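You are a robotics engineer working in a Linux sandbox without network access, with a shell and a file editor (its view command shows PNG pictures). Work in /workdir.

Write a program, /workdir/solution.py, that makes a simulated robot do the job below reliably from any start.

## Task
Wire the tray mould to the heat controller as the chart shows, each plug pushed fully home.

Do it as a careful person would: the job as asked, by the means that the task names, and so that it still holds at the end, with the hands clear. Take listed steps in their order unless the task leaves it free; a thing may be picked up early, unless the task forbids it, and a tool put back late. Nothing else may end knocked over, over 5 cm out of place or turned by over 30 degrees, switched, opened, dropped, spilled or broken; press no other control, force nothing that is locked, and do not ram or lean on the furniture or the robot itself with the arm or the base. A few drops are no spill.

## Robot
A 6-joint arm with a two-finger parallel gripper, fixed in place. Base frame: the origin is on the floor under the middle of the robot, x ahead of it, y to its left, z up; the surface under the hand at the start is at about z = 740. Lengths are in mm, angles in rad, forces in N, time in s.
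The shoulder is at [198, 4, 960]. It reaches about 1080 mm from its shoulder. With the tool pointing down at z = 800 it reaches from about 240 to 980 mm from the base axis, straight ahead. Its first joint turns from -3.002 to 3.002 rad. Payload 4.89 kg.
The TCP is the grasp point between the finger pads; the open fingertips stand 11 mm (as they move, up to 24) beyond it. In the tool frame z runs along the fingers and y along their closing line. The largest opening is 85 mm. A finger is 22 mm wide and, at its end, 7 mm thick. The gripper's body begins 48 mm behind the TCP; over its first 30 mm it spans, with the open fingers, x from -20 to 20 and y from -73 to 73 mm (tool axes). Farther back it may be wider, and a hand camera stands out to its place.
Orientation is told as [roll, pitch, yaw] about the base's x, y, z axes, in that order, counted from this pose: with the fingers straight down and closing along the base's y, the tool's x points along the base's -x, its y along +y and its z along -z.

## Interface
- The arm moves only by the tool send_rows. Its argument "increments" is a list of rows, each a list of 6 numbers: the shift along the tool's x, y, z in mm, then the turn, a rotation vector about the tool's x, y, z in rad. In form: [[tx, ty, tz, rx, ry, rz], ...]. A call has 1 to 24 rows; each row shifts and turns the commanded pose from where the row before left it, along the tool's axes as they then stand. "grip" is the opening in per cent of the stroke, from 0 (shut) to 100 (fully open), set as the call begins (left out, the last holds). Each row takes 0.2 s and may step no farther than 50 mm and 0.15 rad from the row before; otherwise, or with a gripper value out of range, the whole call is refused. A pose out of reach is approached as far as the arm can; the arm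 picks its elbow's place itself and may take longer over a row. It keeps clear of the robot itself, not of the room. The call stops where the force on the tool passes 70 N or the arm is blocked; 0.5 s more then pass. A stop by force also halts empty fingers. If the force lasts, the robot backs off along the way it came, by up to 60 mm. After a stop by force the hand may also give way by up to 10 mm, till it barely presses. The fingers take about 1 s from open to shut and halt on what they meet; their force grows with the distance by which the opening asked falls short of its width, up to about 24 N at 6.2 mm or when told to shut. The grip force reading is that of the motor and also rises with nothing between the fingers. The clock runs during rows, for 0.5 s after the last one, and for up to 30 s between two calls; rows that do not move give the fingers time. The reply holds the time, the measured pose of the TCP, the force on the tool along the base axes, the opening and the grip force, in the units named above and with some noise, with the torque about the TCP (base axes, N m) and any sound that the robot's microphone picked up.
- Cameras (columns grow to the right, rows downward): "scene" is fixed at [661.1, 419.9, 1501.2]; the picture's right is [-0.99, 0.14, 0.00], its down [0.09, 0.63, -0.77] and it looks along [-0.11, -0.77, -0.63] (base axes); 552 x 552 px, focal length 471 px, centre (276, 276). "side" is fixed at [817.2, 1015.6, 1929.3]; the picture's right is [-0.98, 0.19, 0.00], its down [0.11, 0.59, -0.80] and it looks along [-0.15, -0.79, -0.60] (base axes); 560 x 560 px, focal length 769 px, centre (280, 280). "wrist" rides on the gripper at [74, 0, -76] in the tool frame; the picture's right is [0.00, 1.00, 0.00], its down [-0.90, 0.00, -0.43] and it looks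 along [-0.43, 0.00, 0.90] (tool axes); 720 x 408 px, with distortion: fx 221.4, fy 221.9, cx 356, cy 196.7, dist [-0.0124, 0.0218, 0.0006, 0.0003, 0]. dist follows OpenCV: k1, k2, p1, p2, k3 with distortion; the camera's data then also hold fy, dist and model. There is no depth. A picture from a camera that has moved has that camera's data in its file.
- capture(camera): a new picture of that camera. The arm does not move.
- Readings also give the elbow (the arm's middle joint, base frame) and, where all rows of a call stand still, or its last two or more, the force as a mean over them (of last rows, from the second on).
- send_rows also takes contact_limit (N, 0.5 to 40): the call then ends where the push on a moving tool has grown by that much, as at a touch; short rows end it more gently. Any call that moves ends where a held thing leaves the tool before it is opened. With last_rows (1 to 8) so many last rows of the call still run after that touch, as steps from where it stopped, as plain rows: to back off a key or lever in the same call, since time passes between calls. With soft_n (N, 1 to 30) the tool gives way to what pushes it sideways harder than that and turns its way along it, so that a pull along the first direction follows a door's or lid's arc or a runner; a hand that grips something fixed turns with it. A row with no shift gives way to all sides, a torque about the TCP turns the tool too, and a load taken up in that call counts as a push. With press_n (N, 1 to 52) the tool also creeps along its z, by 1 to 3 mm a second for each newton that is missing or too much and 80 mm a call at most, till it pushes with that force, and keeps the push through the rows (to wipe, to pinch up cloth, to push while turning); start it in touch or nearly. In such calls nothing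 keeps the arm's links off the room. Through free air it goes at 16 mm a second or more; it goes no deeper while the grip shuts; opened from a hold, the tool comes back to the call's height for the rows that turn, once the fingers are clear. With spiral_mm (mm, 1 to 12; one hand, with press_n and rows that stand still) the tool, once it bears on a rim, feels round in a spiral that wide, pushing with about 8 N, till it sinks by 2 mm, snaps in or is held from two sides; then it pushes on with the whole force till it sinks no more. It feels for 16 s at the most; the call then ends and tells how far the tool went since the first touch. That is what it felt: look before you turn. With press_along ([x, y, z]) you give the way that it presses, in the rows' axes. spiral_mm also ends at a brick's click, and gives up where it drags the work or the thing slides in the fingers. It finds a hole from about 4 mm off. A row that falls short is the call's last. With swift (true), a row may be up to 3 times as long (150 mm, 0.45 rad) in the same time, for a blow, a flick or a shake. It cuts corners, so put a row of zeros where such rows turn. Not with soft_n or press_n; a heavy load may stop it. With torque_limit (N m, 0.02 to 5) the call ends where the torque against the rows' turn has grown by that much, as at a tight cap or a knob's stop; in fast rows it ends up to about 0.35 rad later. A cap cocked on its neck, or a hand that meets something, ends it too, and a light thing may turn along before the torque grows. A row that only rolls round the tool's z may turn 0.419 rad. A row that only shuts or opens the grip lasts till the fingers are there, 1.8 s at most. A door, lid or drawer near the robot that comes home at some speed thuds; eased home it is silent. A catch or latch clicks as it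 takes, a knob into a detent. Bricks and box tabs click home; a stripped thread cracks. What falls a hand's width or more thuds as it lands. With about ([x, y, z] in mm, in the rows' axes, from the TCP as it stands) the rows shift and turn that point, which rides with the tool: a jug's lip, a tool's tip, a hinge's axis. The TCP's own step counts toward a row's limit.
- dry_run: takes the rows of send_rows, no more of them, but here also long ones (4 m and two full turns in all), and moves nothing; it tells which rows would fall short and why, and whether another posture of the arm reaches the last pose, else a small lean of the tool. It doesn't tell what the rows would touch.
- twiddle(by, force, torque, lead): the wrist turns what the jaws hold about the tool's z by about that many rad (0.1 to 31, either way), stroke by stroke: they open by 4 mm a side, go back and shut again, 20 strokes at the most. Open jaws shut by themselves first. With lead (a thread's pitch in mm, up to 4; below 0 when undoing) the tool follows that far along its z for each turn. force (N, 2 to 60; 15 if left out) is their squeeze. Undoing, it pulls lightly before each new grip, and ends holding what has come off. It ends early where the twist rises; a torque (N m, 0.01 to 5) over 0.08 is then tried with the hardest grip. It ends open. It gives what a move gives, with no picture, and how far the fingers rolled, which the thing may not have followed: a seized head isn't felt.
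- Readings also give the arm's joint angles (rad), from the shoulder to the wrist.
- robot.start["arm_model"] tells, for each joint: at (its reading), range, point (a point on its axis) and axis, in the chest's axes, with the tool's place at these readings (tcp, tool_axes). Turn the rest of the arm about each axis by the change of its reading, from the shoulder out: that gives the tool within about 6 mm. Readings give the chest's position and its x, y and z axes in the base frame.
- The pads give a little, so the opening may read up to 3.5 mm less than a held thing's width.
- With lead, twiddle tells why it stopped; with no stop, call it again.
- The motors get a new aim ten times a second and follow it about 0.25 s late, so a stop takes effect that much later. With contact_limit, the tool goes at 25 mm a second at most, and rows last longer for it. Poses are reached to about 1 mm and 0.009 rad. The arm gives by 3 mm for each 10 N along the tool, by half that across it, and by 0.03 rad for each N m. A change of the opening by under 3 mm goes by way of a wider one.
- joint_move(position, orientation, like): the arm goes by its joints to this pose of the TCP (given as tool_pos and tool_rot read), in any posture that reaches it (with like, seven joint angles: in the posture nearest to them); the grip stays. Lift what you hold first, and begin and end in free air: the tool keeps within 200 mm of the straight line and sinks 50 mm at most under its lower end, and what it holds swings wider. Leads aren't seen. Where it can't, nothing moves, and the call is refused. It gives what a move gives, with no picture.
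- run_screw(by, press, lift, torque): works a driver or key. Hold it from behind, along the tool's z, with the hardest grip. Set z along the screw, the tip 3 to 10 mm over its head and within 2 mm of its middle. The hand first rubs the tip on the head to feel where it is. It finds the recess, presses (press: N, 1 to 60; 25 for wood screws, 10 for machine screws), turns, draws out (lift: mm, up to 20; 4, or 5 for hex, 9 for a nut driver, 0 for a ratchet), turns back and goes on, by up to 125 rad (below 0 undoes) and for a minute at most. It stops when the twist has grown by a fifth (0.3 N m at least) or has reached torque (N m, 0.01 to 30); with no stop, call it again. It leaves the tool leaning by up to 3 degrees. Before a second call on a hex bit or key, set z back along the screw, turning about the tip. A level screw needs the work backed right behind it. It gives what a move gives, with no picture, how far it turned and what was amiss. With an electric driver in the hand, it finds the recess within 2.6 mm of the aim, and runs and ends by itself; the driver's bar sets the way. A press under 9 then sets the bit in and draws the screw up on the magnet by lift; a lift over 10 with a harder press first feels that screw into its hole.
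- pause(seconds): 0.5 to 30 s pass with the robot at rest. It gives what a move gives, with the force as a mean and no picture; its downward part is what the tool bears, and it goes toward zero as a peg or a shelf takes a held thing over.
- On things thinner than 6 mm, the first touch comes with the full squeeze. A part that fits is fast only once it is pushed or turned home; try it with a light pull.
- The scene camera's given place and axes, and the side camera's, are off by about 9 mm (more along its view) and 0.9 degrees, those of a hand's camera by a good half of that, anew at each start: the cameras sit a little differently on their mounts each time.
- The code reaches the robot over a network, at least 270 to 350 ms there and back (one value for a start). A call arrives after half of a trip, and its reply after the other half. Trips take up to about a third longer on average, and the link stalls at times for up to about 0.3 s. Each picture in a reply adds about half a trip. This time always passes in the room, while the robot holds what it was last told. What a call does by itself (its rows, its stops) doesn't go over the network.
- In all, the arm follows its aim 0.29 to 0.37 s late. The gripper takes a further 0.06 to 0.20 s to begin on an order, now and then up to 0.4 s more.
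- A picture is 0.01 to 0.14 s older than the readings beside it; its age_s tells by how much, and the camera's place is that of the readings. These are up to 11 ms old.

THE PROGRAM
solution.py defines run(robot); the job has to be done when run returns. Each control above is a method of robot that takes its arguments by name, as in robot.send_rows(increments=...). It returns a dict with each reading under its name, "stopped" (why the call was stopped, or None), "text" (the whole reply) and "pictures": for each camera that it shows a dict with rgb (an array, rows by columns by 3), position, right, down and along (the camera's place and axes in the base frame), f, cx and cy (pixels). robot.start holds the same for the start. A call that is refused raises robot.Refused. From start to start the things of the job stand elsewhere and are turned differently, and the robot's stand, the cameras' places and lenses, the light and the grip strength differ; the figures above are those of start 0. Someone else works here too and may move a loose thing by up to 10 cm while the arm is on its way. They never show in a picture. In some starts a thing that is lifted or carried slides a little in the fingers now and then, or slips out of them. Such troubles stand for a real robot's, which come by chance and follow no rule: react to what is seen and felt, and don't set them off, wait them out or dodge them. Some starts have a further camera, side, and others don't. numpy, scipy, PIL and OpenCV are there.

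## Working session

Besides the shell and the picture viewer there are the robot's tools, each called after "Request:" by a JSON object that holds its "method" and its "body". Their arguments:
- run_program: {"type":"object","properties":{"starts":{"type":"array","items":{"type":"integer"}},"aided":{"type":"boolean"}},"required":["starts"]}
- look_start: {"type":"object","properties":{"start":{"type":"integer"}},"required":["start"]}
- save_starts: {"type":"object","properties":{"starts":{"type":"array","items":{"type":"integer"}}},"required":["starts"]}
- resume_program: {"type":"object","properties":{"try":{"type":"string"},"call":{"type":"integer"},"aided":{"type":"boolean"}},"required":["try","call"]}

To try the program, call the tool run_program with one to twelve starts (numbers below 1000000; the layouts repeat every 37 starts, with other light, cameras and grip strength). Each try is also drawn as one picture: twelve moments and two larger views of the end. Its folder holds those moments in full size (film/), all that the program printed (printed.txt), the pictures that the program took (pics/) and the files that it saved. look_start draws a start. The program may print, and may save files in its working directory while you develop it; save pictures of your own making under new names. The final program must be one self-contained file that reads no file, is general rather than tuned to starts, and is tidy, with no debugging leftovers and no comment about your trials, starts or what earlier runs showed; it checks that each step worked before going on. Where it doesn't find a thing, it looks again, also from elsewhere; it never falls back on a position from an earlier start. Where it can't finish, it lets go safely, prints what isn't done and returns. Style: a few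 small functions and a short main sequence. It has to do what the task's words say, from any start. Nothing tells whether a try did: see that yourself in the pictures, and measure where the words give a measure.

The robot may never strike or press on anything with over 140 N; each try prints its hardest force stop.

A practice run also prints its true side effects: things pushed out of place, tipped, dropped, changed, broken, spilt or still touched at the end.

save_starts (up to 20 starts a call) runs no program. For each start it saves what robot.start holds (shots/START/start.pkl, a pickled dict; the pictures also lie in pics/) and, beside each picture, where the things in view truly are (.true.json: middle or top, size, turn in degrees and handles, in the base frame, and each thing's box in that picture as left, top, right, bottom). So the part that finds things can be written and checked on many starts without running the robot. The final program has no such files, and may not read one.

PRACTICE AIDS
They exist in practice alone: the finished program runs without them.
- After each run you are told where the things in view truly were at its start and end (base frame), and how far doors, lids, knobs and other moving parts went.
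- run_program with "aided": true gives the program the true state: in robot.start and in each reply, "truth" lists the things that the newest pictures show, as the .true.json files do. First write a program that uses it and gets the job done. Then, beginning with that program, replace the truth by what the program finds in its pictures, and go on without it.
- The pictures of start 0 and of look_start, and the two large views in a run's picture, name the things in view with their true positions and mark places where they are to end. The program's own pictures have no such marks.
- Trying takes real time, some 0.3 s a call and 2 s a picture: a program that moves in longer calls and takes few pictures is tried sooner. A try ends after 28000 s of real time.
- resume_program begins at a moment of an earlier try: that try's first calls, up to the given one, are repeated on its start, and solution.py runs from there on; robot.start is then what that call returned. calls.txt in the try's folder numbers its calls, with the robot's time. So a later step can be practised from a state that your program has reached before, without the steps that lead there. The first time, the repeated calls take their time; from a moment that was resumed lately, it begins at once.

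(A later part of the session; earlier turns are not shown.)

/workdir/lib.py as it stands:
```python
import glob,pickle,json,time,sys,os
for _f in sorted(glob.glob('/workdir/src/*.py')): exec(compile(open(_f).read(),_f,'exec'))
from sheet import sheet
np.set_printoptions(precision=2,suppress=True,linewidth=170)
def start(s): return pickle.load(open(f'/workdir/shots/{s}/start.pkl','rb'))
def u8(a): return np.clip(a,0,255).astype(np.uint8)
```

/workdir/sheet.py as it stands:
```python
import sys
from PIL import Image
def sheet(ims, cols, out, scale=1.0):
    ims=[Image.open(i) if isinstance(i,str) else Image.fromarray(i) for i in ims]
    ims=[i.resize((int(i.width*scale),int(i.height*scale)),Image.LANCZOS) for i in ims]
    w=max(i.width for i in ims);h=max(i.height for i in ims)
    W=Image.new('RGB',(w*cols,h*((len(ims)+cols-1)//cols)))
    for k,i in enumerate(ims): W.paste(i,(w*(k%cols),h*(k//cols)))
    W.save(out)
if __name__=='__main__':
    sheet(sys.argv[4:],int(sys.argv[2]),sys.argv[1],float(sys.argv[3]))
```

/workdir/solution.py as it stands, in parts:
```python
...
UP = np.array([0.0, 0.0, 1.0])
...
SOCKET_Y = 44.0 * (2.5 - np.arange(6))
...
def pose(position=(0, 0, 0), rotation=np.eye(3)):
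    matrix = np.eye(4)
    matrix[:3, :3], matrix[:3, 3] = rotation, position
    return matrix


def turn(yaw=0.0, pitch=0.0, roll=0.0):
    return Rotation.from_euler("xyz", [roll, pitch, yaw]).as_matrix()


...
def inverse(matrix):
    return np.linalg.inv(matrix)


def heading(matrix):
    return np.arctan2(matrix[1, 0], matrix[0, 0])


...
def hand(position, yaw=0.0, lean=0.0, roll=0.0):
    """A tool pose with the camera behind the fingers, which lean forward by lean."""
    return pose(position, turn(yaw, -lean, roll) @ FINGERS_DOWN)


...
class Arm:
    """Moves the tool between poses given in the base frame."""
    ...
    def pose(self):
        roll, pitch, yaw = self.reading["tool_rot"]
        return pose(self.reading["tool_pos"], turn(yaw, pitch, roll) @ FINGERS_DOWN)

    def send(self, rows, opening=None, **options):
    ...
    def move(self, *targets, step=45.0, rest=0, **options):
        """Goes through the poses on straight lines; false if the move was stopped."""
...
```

```bash
cd /workdir; head -62 runs/005_start0/printed.txt | sed "s/'gripper_width: /w/; s/'grasp_force: /g/; s/mean force: //"; python3 -c "
from lib import *
log=pickle.load(open('runs/005_start0/log.pkl','rb'))
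sheet([e['pic']['rgb'][120:408,190:550] for e in log if e['pic']['rgb'].shape[1]==720 and e['tag']!='open'],4,'v/a.png',1.3)
"
```

```text
   err [-1.4  3.3  1.3 -4.4 -1.   2.3]
   err [ 0.6  0.2 -1.4  6.6 -0.  -1.6]
   err [-0.3 -1.6  0.  -4.7 -1.   1.4]
   err [ 0.2 -0.5 -0.2 -0.1  6.  -0.6]
down [ 0.3 -1.3 -1.  -0.1  6.  -0.6] [0.1, 0.6, 0.1] ['[0.12, -0.24, 0.23]', w37.1', g0.0']
shut [0.4, -0.3, 0.1] ['[0.11, -0.18, 0.17]', w24.8', g23.4']
   err [ 0.1  0.7  1.1 -5.2 -3.  -4.6]
   err [ 0.4  0.4 -1.   4.1  4.   4.2]
   err [-0.1 -0.7 -0.9  4.1  4.   4.2]
   err [-0.9  0.2 -0.6 -5.2 -3.  -4.6]
0 [-15.6  -0.8  -0.2   3.9  -3.    5.7] [-0.6  0.2  0.2] ['[0.0, 0.07, -0.24]', w24.9', g23.9']
1 [-14.8  -0.2  -0.6   3.9  -3.    5.7] [-0.1  1.  -1. ] ['[0.27, -0.15, -0.32]', w24.9', g24.0']
2 [-13.5  -0.2  -0.4   3.9  -3.    5.7] [-0.5 -0.2  0. ] ['[-0.09, -0.11, -0.38]', w24.9', g23.4']
3 [-12.6   0.4  -0.7   3.9  -1.    5.7] [-0.8 -1.1  0.6] ['[0.03, -0.27, -0.48]', w24.9', g23.3']
4 [-11.5   0.2  -0.8   3.9  -5.    5.7] [-1.3  0.6  2.4] ['[-1.16, 1.3, 1.96]', w24.9', g23.5']
5 [-10.8   0.   -0.8   3.9  -1.    5.7] [-2.5 -0.1  0.8] ['[-1.78, 1.87, 0.62]', w24.9', g23.7']
6 [-10.3  -0.1  -0.7   2.9   0.    5.4] [-3.5  1.1  0.3] ['[-2.43, 3.13, 0.74]', w24.9', g23.9']
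7 [-8.9  0.  -0.7  3.9 -3.   5.7] [-4.2  0.7  1.5] ['[-2.6, 3.99, 2.55]', w24.9', g23.5']
8 [-8.6 -0.1 -0.6  4.8  2.   7.9] [-5.   3.3  1.5] ['[-2.33, 5.56, 1.38]', w24.9', g24.1']
9 [-8.5 -0.2 -0.5  2.9  2.   7.4] [-6.2  2.4  2.6] ['[-2.31, 6.14, 1.77]', w24.9', g24.0']
10 [-8.1 -0.2 -0.4  2.9  4.   5.4] [-7.7  1.5  2.8] ['[-4.81, 6.66, 2.05]', w24.9', g23.3']
11 [-7.6 -0.1 -0.3  2.9  7.   7.4] [-9.4  1.6  3. ] ['[-6.54, 8.22, 2.48]', w24.9', g23.3']
12 [-7.1 -0.2 -0.2  2.9  7.   5.4] [-10.9   0.4   2.3] ['[-7.31, 8.7, 2.74]', w24.9', g23.8']
13 [-6.7  0.3 -0.1  2.9  9.   5.4] [-11.5   2.4   2.4] ['[-7.78, 9.07, 2.8]', w24.9', g23.7']
14 [-6.5  0.2 -0.2  2.9  7.   7.4] [-11.9   0.6   5.2] ['[-8.17, 9.79, 4.39]', w24.9', g23.5']
15 [-5.7  0.1 -0.4  1.9 11.   5.2] [-17.8   0.2   6.3] ['[-12.97, 12.6, 5.74]', w24.9', g23.2']
16 [-3.4  0.2 -0.1  1.9 13.   3.2] [-17.   -1.4   4.7] ['[-13.33, 11.52, 5.56]', w24.9', g24.2']
17 [-2.6  0.2 -0.1  1.9 11.   5.2] [-15.5   0.1   5.1] ['[-11.75, 10.6, 4.73]', w24.9', g23.9', 'heard: snap']
18 [-2.2  0.1  0.1  3.9 11.   5.7] [-17.3   1.3   6.7] ['[-11.58, 13.63, 7.26]', w24.9', g24.1']
19 [-2.1  0.1  0.2  1.9 15.   3.2] [-20.2  -0.1   7.8] ['[-14.34, 14.31, 8.12]', w24.9', g23.9']
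20 [-2.   0.1  0.3  1.9 16.   1.2] [-22.3  -1.6   9.1] ['[-17.12, 14.83, 8.99]', w24.9', g24.2']
21 [-2.   0.1  0.3  1.9 16.   1.2] [-23.1  -1.2   8.4] ['[-17.23, 14.74, 8.9]', w24.9', g24.1']
22 [-2.   0.1  0.4  2.9 20.   5.4] [-27.1   1.5   9.7] ['[-16.86, 19.22, 9.75]', w24.9', g23.9']
[-17.    1.6   4.9]
['[0.28, -0.14, -0.11]', w33.1', g0.1']
real 65.5345561504364
   err [-0.4  2.3  3.6  0.6 -1.   2.2]
   err [-0.1 -1.3 -0.8  0.6 -1.   2.2]
   err [ 1.  -0.5 -0.2 -1.7 -1.  -6.5]
   err [ 0.5 -0.3 -1.1  0.6 -2.   2.2]
down [ 0.1 -0.8 -1.5  0.6 -2.   2.2] [-0.6, 0.8, 0.7] ['[0.18, -0.45, 0.01]', w29.9', g0.0']
shut [0.9, 0.7, 1.0] ['[-0.2, 0.07, 0.58]', w17.8', g23.7']
   err [ 0.7  0.2  0.   2.8 -3.  -0.7]
   err [-0.7 -0.2  0.5 -3.9  2.   0.3]
   err [-0.6  0.6 -0.6 -3.9  2.   0.3]
   err [-0.2 -0.8 -0.6  2.8 -3.  -0.7]
0 [-15.9   0.   -0.7  -2.9  -3.   -0. ] [-0.4  0.5  0.3] ['[-0.02, 0.21, -0.2]', w17.8', g23.6']
1 [-15.4  -0.7  -0.8  -2.9  -3.   -0. ] [-0.4  0.3  0.1] ['[0.0, -0.18, -0.41]', w17.8', g23.3']
2 [-14.3  -1.2  -1.   -2.9  -3.   -0. ] [-0.4 -0.3  0.5] ['[0.42, -0.29, -0.37]', w17.8', g23.6']
3 [-13.5  -0.5  -0.5  -2.9  -3.   -0. ] [-1.5  0.1  0.5] ['[-0.78, 0.44, 0.35]', w17.8', g24.0']
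4 [-13.1  -0.5  -0.2  -2.9  -1.   -0. ] [-3.3  0.2  0.5] ['[-2.36, 2.47, 0.96]', w17.8', g23.7']
5 [-12.8  -0.5   0.   -2.9  -3.   -0. ] [-2.7  0.9  2.1] ['[-1.9, 2.45, 1.35]', w17.8', g24.1']
6 [-12.5  -0.2   0.2  -3.9  -0.    0.7] [-8.6  0.5  4.7] ['[-5.91, 6.56, 3.92]', w17.8', g23.5']
7 [-10.3  -0.1   0.7   0.   -5.    4.7] [-3.4  3.   2.3] ['[-0.04, 5.02, 2.63]', w17.8', g24.0']
8 [-8.7  0.   0.6 -1.9 -5.   4.2] [-1.9  3.3  2. ] ['[-0.36, 4.39, 2.14]', w17.8', g23.8']
9 [-7.5  0.1  1.  -1.9 -3.   4.2] [-3.4  3.3  2.3] ['[-0.53, 4.47, 2.5]', w17.8', g23.5']
10 [-7.   0.2  1.1 -1.  -0.   3.5] [-4.   1.6  1.7] ['[-1.53, 5.11, 1.68]', w17.8', g23.5']
11 [-6.6  0.2  1.1 -1.  -0.   2.5] [-6.8  0.4  1. ] ['[-3.93, 5.4, 1.14]', w17.8', g23.4']
12 [-6.6  0.2  1.1 -1.  -0.   2.5] [-5.9  1.3  1.5] ['[-4.35, 5.3, 1.62]', w17.8', g23.9']
13 [-5.8 -0.1  1.  -1.  -0.   3.5] [-8.8  2.1  3.6] ['[-4.82, 7.76, 3.85]', w17.8', g23.7']
14 [-5.5  0.3  0.8 -2.9  2.  -0. ] [-10.7  -1.1   3.6] ['[-7.78, 6.94, 3.75]', w17.8', g23.8']
15 [-3.6  0.2  0.8 -2.9 -0.  -0. ] [-9.1  0.6  3.2] ['[-6.61, 7.5, 3.46]', w17.8', g23.2']
```

View /workdir/v/a.png

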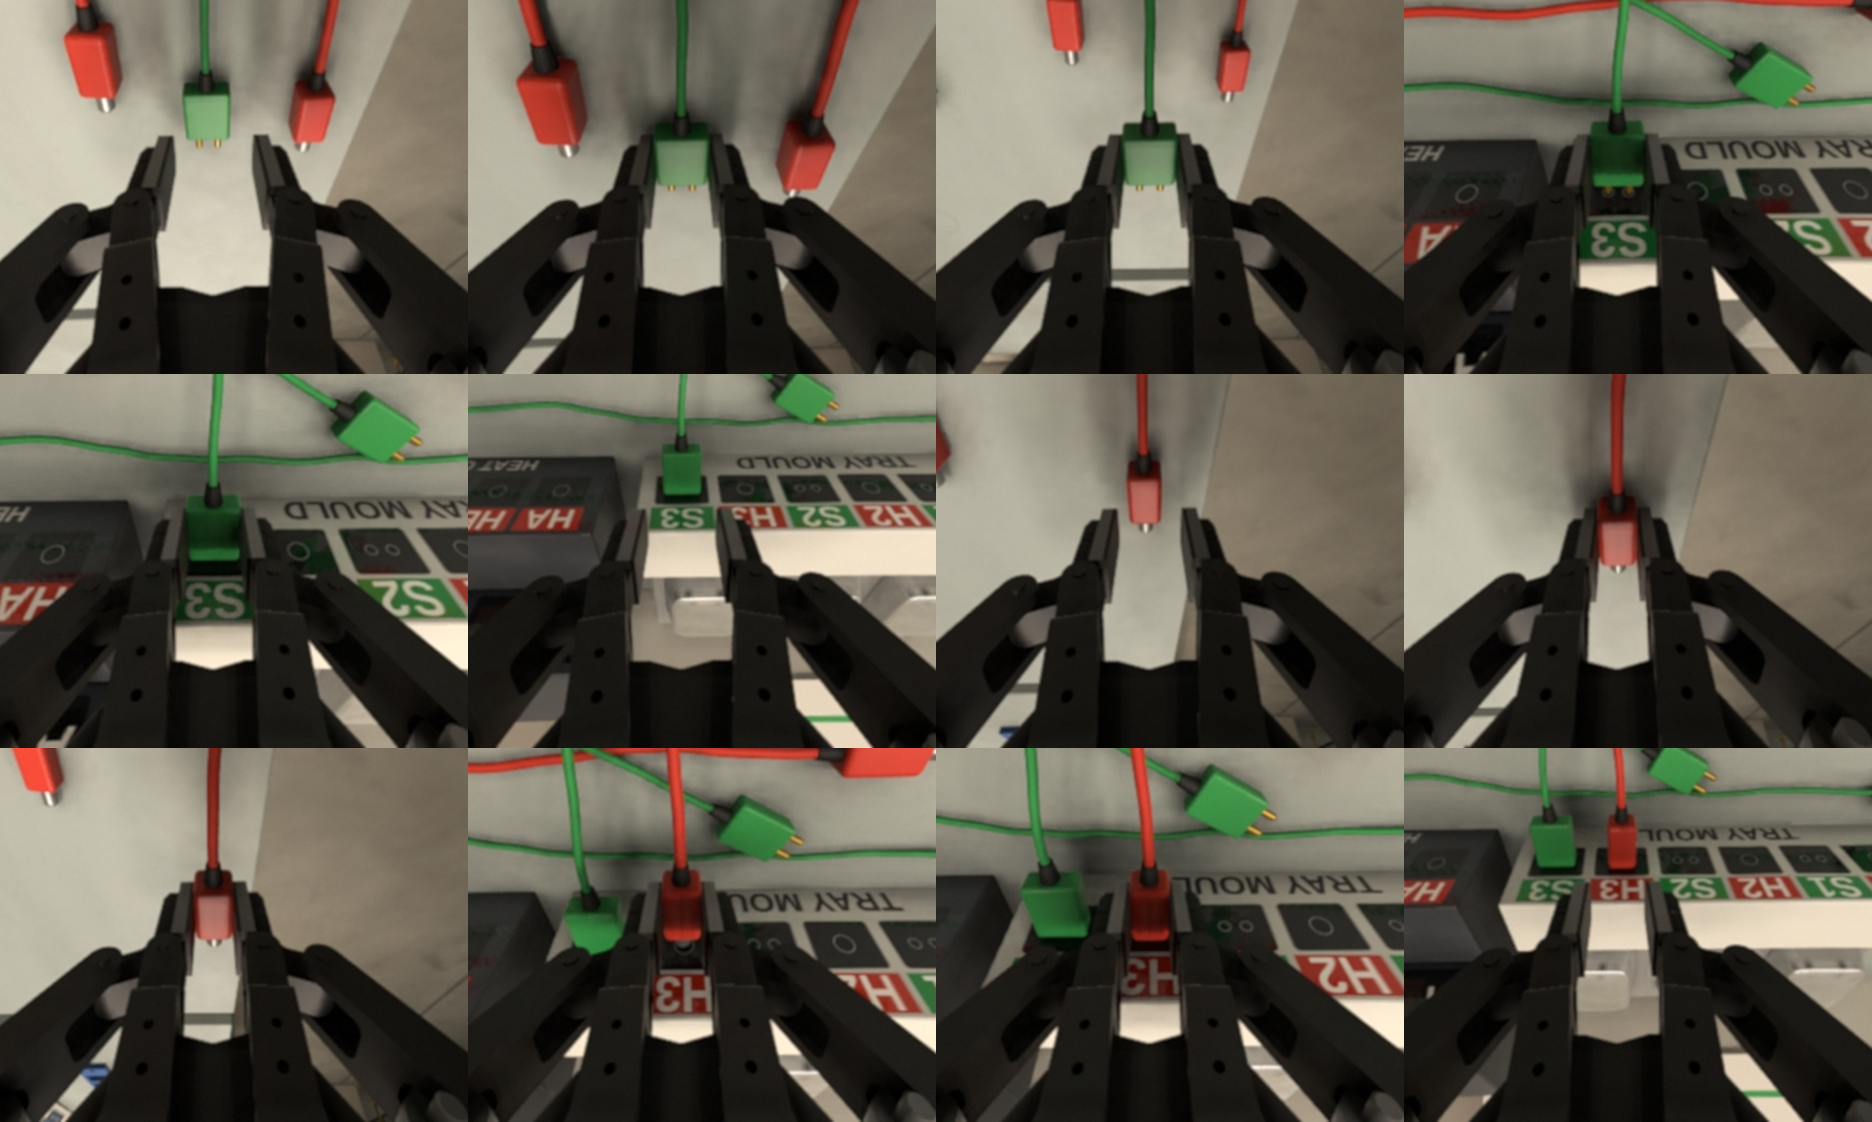

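View /workdir/runs/005_start0/film.png

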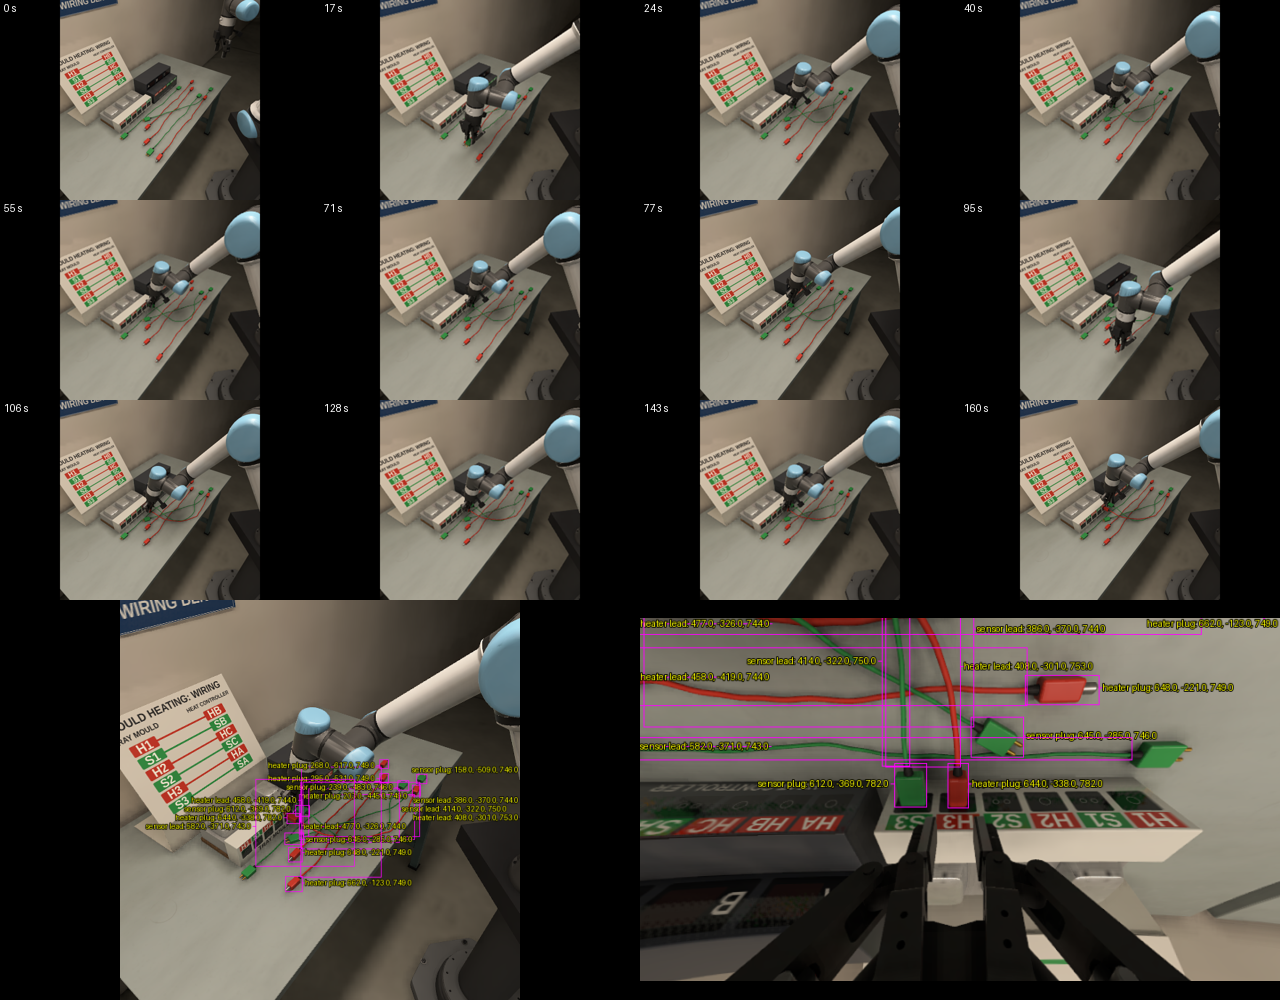

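```bash
cd /workdir; cat src/*.py > solution.py; cat >> solution.py <<'EOF'
import pickle, time
np.set_printoptions(precision=1,suppress=True,linewidth=170)
def run(robot):
    arm = Arm(robot)
    out = open('out.txt', 'w')
    def say(*a): print(*a, file=out, flush=True)
    F = [pose([701.5, -303.25, 782.02], turn(np.radians(-44.96))), pose([486.38, -518.1, 782.02], turn(np.radians(-45.05)))]
    log = []
    def v(T): return np.r_[T[:3,3],1000*Rotation.from_matrix(T[:3,:3]).as_rotvec()]
    def snap(tag, c='wrist'):
        r = robot.capture(camera=c)
        log.append(dict(tag=tag, r=arm.reading, pic=r['pictures'][c], truth=r.get('truth')))
        pickle.dump(log, open('log.pkl', 'wb'))
    def extra():
        return [l for l in arm.reading['text'].split('\n') if l.split(':')[0] not in ('mean force','grasp_force','tool_pos','tool_rot','force','wrist_torque','joint angles','elbow','chest position','chest axes',"joints allow a turn about the tool's z of")], arm.reading['stopped']
    def settle(T, n=2):
        for i in range(n):
            arm.move(pose(0.7 * (T @ pose([0,0,20]) - arm.pose @ pose([0,0,20]))[:3, 3]) @ arm.aim, rest=1)
    B = pose((F[0][:3, 3] + F[1][:3, 3]) / 2 - 42 * UP, F[0][:3, :3])
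    arm.move(B @ hand([-150, 0, 300]), rest=2); snap('over')
    for c, y, w, h, S, lean, low in [((651, -62), 45, 25, 13, F[0] @ pose([0, SOCKET_Y[5], 0]), 0.2, 5.5), ((610, -23), 47, 18, 18, F[0] @ pose([0, SOCKET_Y[4], 0]), 0.0, 5.5)]:
        P = pose([*c, 740 + h / 2], turn(np.radians(y))) @ pose([-1.2, 0, 0])
        G = hand([-1, 0, -h / 2 + low + 11 * np.sin(lean)], 0, lean) @ pose([0, 0, -23.5])
        arm.move(pose(UP * 100) @ P @ G, P @ hand([50, 0, 80]), opening=w + 8, rest=3); snap('close')
        arm.move(pose(UP * 25) @ P @ G, rest=2)
        settle(pose(UP * 25) @ P @ G); snap('above')
        arm.move(pose(-UP * 25) @ arm.aim, step=10, rest=2)
        arm.move(opening=0, rest=3); say('shut', arm.reading['force'], extra()); snap('shut')
        G2 = inverse(P) @ arm.pose; say(v(inverse(G) @ G2)); G[[0, 2], 3] = G2[[0, 2], 3]
        arm.move(pose(UP * 60) @ arm.aim, step=20)
        arm.move(S @ pose([-90, 0, 30]) @ G, S @ pose([-50, 0, 0]) @ G, step=25)
        fw = S[:3, 0]
        def state(tag): say(tag, v(inverse(S) @ arm.pose @ inverse(G)) + [17, 0, 0, 0, 0, 0], S[:3, :3].T @ arm.reading['force'], extra())
        for dy, dz in [(1.5, 0), (-2.5, 0), (0, 1.5), (0, -1.5), (0, 2.5), (0, -2.5)]:
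            T = S @ pose([-17 - 13 - 4, dy, dz]) @ G
            arm.move(T, rest=2); settle(T); state('before'); snap('before')
            arm.move(pose(fw * 10.0) @ arm.aim, step=1.5, rest=2); state('  pushed')
            arm.move(pose(-fw * 10.0) @ arm.aim, step=3)
        T = S @ pose([-17 - 13 - 2, 1, 3.5]) @ G
        arm.move(T, rest=2); settle(T); state('before')
        arm.send([np.zeros(6)] * 3, press_n=22, spiral_mm=6, press_along=(arm.aim[:3, :3].T @ fw).tolist()); state('spiral'); snap('in')
        say({k: x for k, x in arm.reading.items() if k not in ('text', 'truth', 'pictures')})
        arm.move(rest=3); state('rest')
        for i in range(6):
            arm.move(pose(-fw * 1.5) @ arm.aim, rest=3); state('  back')
        arm.move(opening=w + 8, rest=3); snap('open')
        arm.move(arm.aim @ pose([0, 0, -60]), step=20, rest=2); snap('up')
        arm.aim = arm.pose
    arm.move(B @ hand([-150, 0, 300]), rest=2, opening=85); snap('over')
    for c, h in [((648, -221), 18), ((779, -181), 13)]:
        T = hand([*c, 740 + h + 24 + 10], heading(B), 0.15)
        arm.move(pose(UP * 80) @ T, T, opening=0, rest=2)
        def state(tag): say(tag, v(inverse(T) @ arm.pose), B[:3, :3].T @ arm.reading['force'], extra())
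        arm.move(pose(-UP * 16) @ arm.aim, step=1.5, contact_limit=2); state('touch')
        arm.move(rest=3); state('rest'); snap('press')
        arm.move(pose(-B[:3, 0] * 40) @ arm.aim, step=4, press_n=4); state('drag'); snap('drag')
        arm.move(pose(UP * 60) @ arm.aim, step=15, rest=2); state('up'); snap('after')
    arm.move(B @ hand([-150, 0, 300]), rest=2, opening=85); snap('over')
    for x, z, lean in [(-60, 200, 1.0), (0, 230, 1.2)]:
        arm.move(B @ hand([x, 150, z], 0, lean), rest=2); snap('chart')
EOF
```

```text
(no output)
```

Request:
{"method": "run_program", "body": {"starts": [0], "aided": true}}

```text
start 0: the program ran to its end; ended at 251 s after 152 calls; force stops 0; side effects: none; picture: runs/006_start0/film.png
truly, at the start (base frame, mm): heater lead middle [422.0, -223.0, 744.0]; heater plug middle [610.0, -23.0, 749.0], turned -43.0 degrees; heater plug middle [233.0, -422.0, 749.0], turned 137.0 degrees; sensor lead middle [458.0, -257.0, 744.0]; sensor plug middle [651.0, -62.0, 746.0], turned -45.0 degrees; sensor plug middle [265.0, -451.0, 746.0], turned 133.0 degrees; heater lead middle [477.0, -326.0, 744.0]; heater plug middle [662.0, -123.0, 749.0], turned -49.0 degrees; heater plug middle [295.0, -531.0, 749.0], turned 138.0 degrees; sensor lead middle [386.0, -370.0, 744.0]; sensor plug middle [645.0, -285.0, 747.0], turned -74.0 degrees; sensor plug middle [158.0, -509.0, 746.0], turned 135.0 degrees; heater lead middle [458.0, -419.0, 744.0]; heater plug middle [648.0, -221.0, 749.0], turned -44.0 degrees; heater plug middle [268.0, -617.0, 749.0], turned 136.0 degrees; sensor lead middle [582.0, -371.0, 743.0]
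truly, at the end (base frame, mm): heater lead middle [403.0, -305.0, 751.0]; heater plug middle [638.0, -333.0, 780.0], turned -134.0 degrees; heater plug middle [196.0, -453.0, 749.0], turned 142.0 degrees; sensor lead middle [407.0, -324.0, 750.0]; sensor plug middle [608.0, -364.0, 781.0], turned -136.0 degrees; sensor plug middle [231.0, -491.0, 746.0], turned 136.0 degrees; heater lead middle [477.0, -326.0, 744.0]; heater plug middle [662.0, -123.0, 749.0], turned -49.0 degrees; heater plug middle [295.0, -531.0, 749.0], turned 138.0 degrees; sensor lead middle [386.0, -370.0, 744.0]; sensor plug middle [645.0, -285.0, 746.0], turned -75.0 degrees; sensor plug middle [158.0, -509.0, 746.0], turned 135.0 degrees; heater lead middle [458.0, -418.0, 744.0]; heater plug middle [645.0, -217.0, 749.0], turned -41.0 degrees; heater plug middle [268.0, -617.0, 749.0], turned 137.0 degrees; sensor lead middle [582.0, -371.0, 743.0]
```

```bash
cd /workdir; sed "s/'gripper_width: /w/; s/'time_s: /t/; s/  */ /g" runs/006_start0/out.txt; python3 -c "
from lib import *
log=pickle.load(open('runs/006_start0/log.pkl','rb'))
sheet([e['pic']['rgb'] for e in log if e['tag'] in ('over','chart','drag','after')][1:]+[e['pic']['rgb'] for e in log if e['tag']=='up'][1:],3,'v/a.png',0.9)
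"
```

```text
shut [-0.9, 0.9, 0.5] ([t16.9', w24.6'], None)
[-0.4 0.6 -0.7 -0.3 -5. -1.6]
before [-16.7 0.8 -0.3 -2. 0. -0.7] [-0.8 0.2 -1.2] ([t27.6', w25.1'], None)
 pushed [-7.4 0.4 -0.6 -3.9 1. -3.1] [-3.5 -1.7 1.8] ([t30.8', w25.1'], None)
before [-16. -2.3 -1.3 -2. -1. -1.7] [ 0.4 -0.5 -0.4] ([t36.8', w25.1'], None)
 pushed [-12.1 -2.3 -0.7 -2. 13. -0.7] [-13.8 -0.2 1.1] ([t40.1', w25.1'], None)
before [-16.9 -0.6 1.6 -2. -2. -0.7] [ 0.2 0.5 -0.3] ([t46.1', w25.1'], None)
 pushed [-8.7 0.3 -0.4 -3.9 5. -2.1] [-4.9 0.2 -0.8] ([t49.4', w25.1'], None)
before [-18.3 0.3 -1.2 -2. 0. -0.7] [0. 0.4 0.6] ([t55.4', w24.7'], None)
 pushed [-8.5 0.2 -0.9 -0. 5. 0.7] [-3.3 -0.1 1.2] ([t58.6', w25.3'], None)
before [-16.3 0.3 1.7 -2. 1. 0.3] [0.1 0.6 0.2] ([t64.6', w24.6'], None)
 pushed [-8.5 0.4 -0.3 -2.9 10. -0.9] [-3.5 -0.7 -2.5] ([t68.0', w24.6'], None)
before [-17.6 0.6 -2.2 -2. 1. 1.3] [-0.4 -0.2 0.3] ([t73.9', w24.6'], None)
 pushed [-11.5 1. -1.5 -4.9 11. -3.3] [-13.5 -3.6 6. ] ([t77.2', w24.6'], None)
before [-15.6 0.6 3.3 -2. 1. 0.3] [-1.1 -0.2 -0.5] ([t83.2', w24.6'], None)
spiral [-0. 0.5 0.8 -4.8 88. -3.1] [-0.7 0.3 -1. ] ([t90.2', w24.6', 'the tool went since the first touch: [9.7, -9.8, -1.8]', 'heard: snap', 'stopped in row 3: it sank and bears again, or is held from two sides; the commanded pose is now the measured one'], 'stopped in row 3: it sank and bears again, or is held from two sides; the commanded pose is now the measured one')
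{'stopped': 'stopped in row 3: it sank and bears again, or is held from two sides; the commanded pose is now the measured one', 'time_s': 90.2, 'tool_pos': [609.9, -366.4, 808.2], 'tool_rot': [-0.005, -0.112, -0.787], 'force': [-0.3, 0.7, -1.0], 'mean force': [-6.01, 5.47, 0.75], 'wrist_torque': [-0.07, -0.08, 0.03], 'gripper_width': 24.6, 'grasp_force': 24.1, 'joint angles': [-0.791, 0.599, 0.0, 1.744, 2.456, 1.574, -0.003], 'elbow': [232.5, -166.1, 1313.2], "joints allow a turn about the tool's z of": [2.967, -2.967], 'the tool went since the first touch': [9.7, -9.8, -1.8], 'chest position': [-0.0, 0.0, 960.1], 'chest axes': [[1.0, 0.0, 0.0], [0.0, 1.0, 0.0], [0.0, 0.0, 1.0]], 'heard': 'snap', 'stopped in row 3': 'it sank and bears again, or is held from two sides; the commanded pose is now the measured one'}
rest [-0. 0.5 0.8 -4.8 88. -3.1] [-0.2 -0.1 0.9] ([t92.2', w24.6'], None)
 back [-0.1 0.5 0.7 -4.8 85. -3.1] [ 3.3 -0.5 -0.6] ([t93.9', w24.6'], None)
 back [-0. 0.5 0.6 -4.8 79. -5.1] [ 7.6 -0. -2.7] ([t95.7', w24.6'], None)
 back [-1.7 0.3 0.6 -3.9 80. -2.9] [ 9.3 0.8 -3. ] ([t97.5', w24.6'], None)
 back [-2.6 0.4 0.6 -4.8 79. -5.1] [ 8.4 -0.5 -2.8] ([t99.2', w24.6'], None)
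 back [-3.8 0.6 0.7 -4.8 79. -5.1] [ 9.1 -1.3 -3.6] ([t100.9', w24.6'], None)
 back [-7.2 0.5 1. -4.8 87. -5.1] [ 2.8 -0.4 -1.7] ([t102.7', w24.6'], None)
shut [-0.1, -0.3, -0.2] ([t121.2', w17.8'], None)
[ 0.6 -0.1 -0.7 -2. 2. -5.7]
before [-16.8 1.1 0.5 -4. 2. 4.7] [-0.9 0.1 -0.5] ([t131.6', w17.8'], None)
 pushed [-9.3 0. -0.2 -4. 2. 4.7] [-2.8 0.2 1.5] ([t134.9', w17.8'], None)
before [-17. -3. -0.3 -4. 2. 4.7] [ 0.6 -0.1 0.5] ([t140.9', w17.8'], None)
 pushed [-13.3 -3.4 0.5 -3. 17. 4.7] [-20.4 -0.2 6.4] ([t144.1', w17.8'], None)
before [-17.6 -1.4 0.9 -3. 2. 4.7] [ 0.6 -0.6 0. ] ([t150.1', w17.8'], None)
 pushed [-7.7 0.2 0.5 -0. 10. 2.7] [-3.4 -0.6 -2.1] ([t153.4', w17.8'], None)
before [-16.5 0.9 -1.9 2. 3. 4.7] [0.8 0.1 0.9] ([t159.4', w17.8'], None)
 pushed [-7.1 0.2 -0.1 2. 7. 6.7] [-3.1 0.9 1. ] ([t162.6', w17.8'], None)
before [-17.2 -0.6 2.7 2. 3. 4.7] [ 0.5 -0.2 -0.6] ([t168.6', w17.8'], None)
 pushed [-8.9 0.4 0.3 -2. 12. 0.7] [-4.2 -2.8 -4.5] ([t171.8', w17.8'], None)
before [-17.1 -0.4 -1.9 2. 3. 4.7] [ 0.5 -0.8 -0.5] ([t177.8', w17.8'], None)
 pushed [-12.8 0.2 -2.8 -0. 17. 4.7] [-16.5 -0.5 4.3] ([t181.1', w17.8'], None)
before [-15.5 0.7 4. 2. 4. 4.7] [-0.5 0.1 -0.4] ([t187.1', w17.8'], None)
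spiral [ -0.6 0. 1.7 -23.1 79. 3.6] [-1.1 0.3 -1.5] ([t193.3', w17.8', 'the tool went since the first touch: [9.7, -9.8, -1.8]', 'heard: snap', 'stopped in row 3: it sank and bears again, or is held from two sides; the commanded pose is now the measured one'], 'stopped in row 3: it sank and bears again, or is held from two sides; the commanded pose is now the measured one')
{'stopped': 'stopped in row 3: it sank and bears again, or is held from two sides; the commanded pose is now the measured one', 'time_s': 193.3, 'tool_pos': [642.8, -337.2, 804.5], 'tool_rot': [-0.023, 0.079, -0.782], 'force': [-0.6, 1.0, -1.5], 'mean force': [-6.21, 5.63, 0.37], 'wrist_torque': [0.01, 0.0, 0.02], 'gripper_width': 17.8, 'grasp_force': 23.7, 'joint angles': [-0.719, 0.681, 0.0, 1.538, 2.138, 1.588, 0.065], 'elbow': [266.6, -170.5, 1290.9], "joints allow a turn about the tool's z of": [2.967, -2.967], 'the tool went since the first touch': [9.7, -9.8, -1.8], 'chest position': [0.1, 0.0, 960.1], 'chest axes': [[1.0, -0.0001, 0.0], [0.0001, 1.0, 0.0], [0.0, 0.0, 1.0]], 'heard': 'snap', 'stopped in row 3': 'it sank and bears again, or is held from two sides; the commanded pose is now the measured one'}
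rest [ -0.6 0. 1.7 -23.1 79. 3.6] [-0.3 0.1 -0.9] ([t195.3', w17.8'], None)
 back [ -0.6 -0. 1.7 -21.2 74.9 5.5] [ 1.1 1.8 -0.7] ([t197.0', w17.8'], None)
 back [ -0.6 0.1 1.6 -23.1 70. 3.5] [ 7.2 -0.1 -3.3] ([t198.8', w17.8'], None)
 back [ -0.8 -0. 1.6 -21.2 69.9 5.4] [10.7 1.8 -5.2] ([t200.5', w17.8'], None)
 back [ -1.9 0.3 1.6 -24.1 73. 3.6] [12.4 1.5 -5.7] ([t202.2', w17.8'], None)
 back [ -3.3 0.2 1.7 -23.2 71.9 5.5] [12.9 1.8 -3.9] ([t204.0', w17.8'], None)
 back [ -7.6 0.2 2.2 -23.2 81.9 5.6] [ 3.9 0.9 -0.3] ([t205.8', w17.8'], None)
touch [0.7 1.6 8.8 0.3 2. 2.3] [-0. -0.3 -0.1] ([t219.6', w0.0', "stopped in row 10: the force on the tool changed by as much as was asked; the commanded pose now lies on the row's line, as far along as the tool got"], "stopped in row 10: the force on the tool changed by as much as was asked; the commanded pose now lies on the row's line, as far along as the tool got")
rest [ 1.1 0.9 8.7 0.3 -0. 2.3] [-0.1 0.2 0.1] ([t221.1', w0.0'], None)
drag [41. 1.5 7. 0.3 -0. 2.3] [-0.6 -0.6 0.3] ([t224.5', w0.0'], None)
up [ 31.4 1.9 -51.5 0.3 -0. 2.3] [ 0.1 0.1 -0.1] ([t227.4', w0.0'], None)
touch [ 1.1 -0.6 8.7 0.3 2. 2.3] [0.7 0.3 0.4] ([t233.1', w0.0', "stopped in row 9: the force on the tool changed by as much as was asked; the commanded pose now lies on the row's line, as far along as the tool got"], "stopped in row 9: the force on the tool changed by as much as was asked; the commanded pose now lies on the row's line, as far along as the tool got")
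rest [ 1. -0.6 8.7 0.3 -0. 2.3] [ 0.6 1.1 -0.2] ([t234.6', w0.0'], None)
drag [41.5 -0.3 6.9 0.3 -0. 2.3] [0.4 0.4 0.7] ([t238.0', w0.0'], None)
up [ 32.5 -0.2 -52.5 0.3 -0. 2.3] [0.4 0.4 0.5] ([t240.9', w0.0'], None)
```

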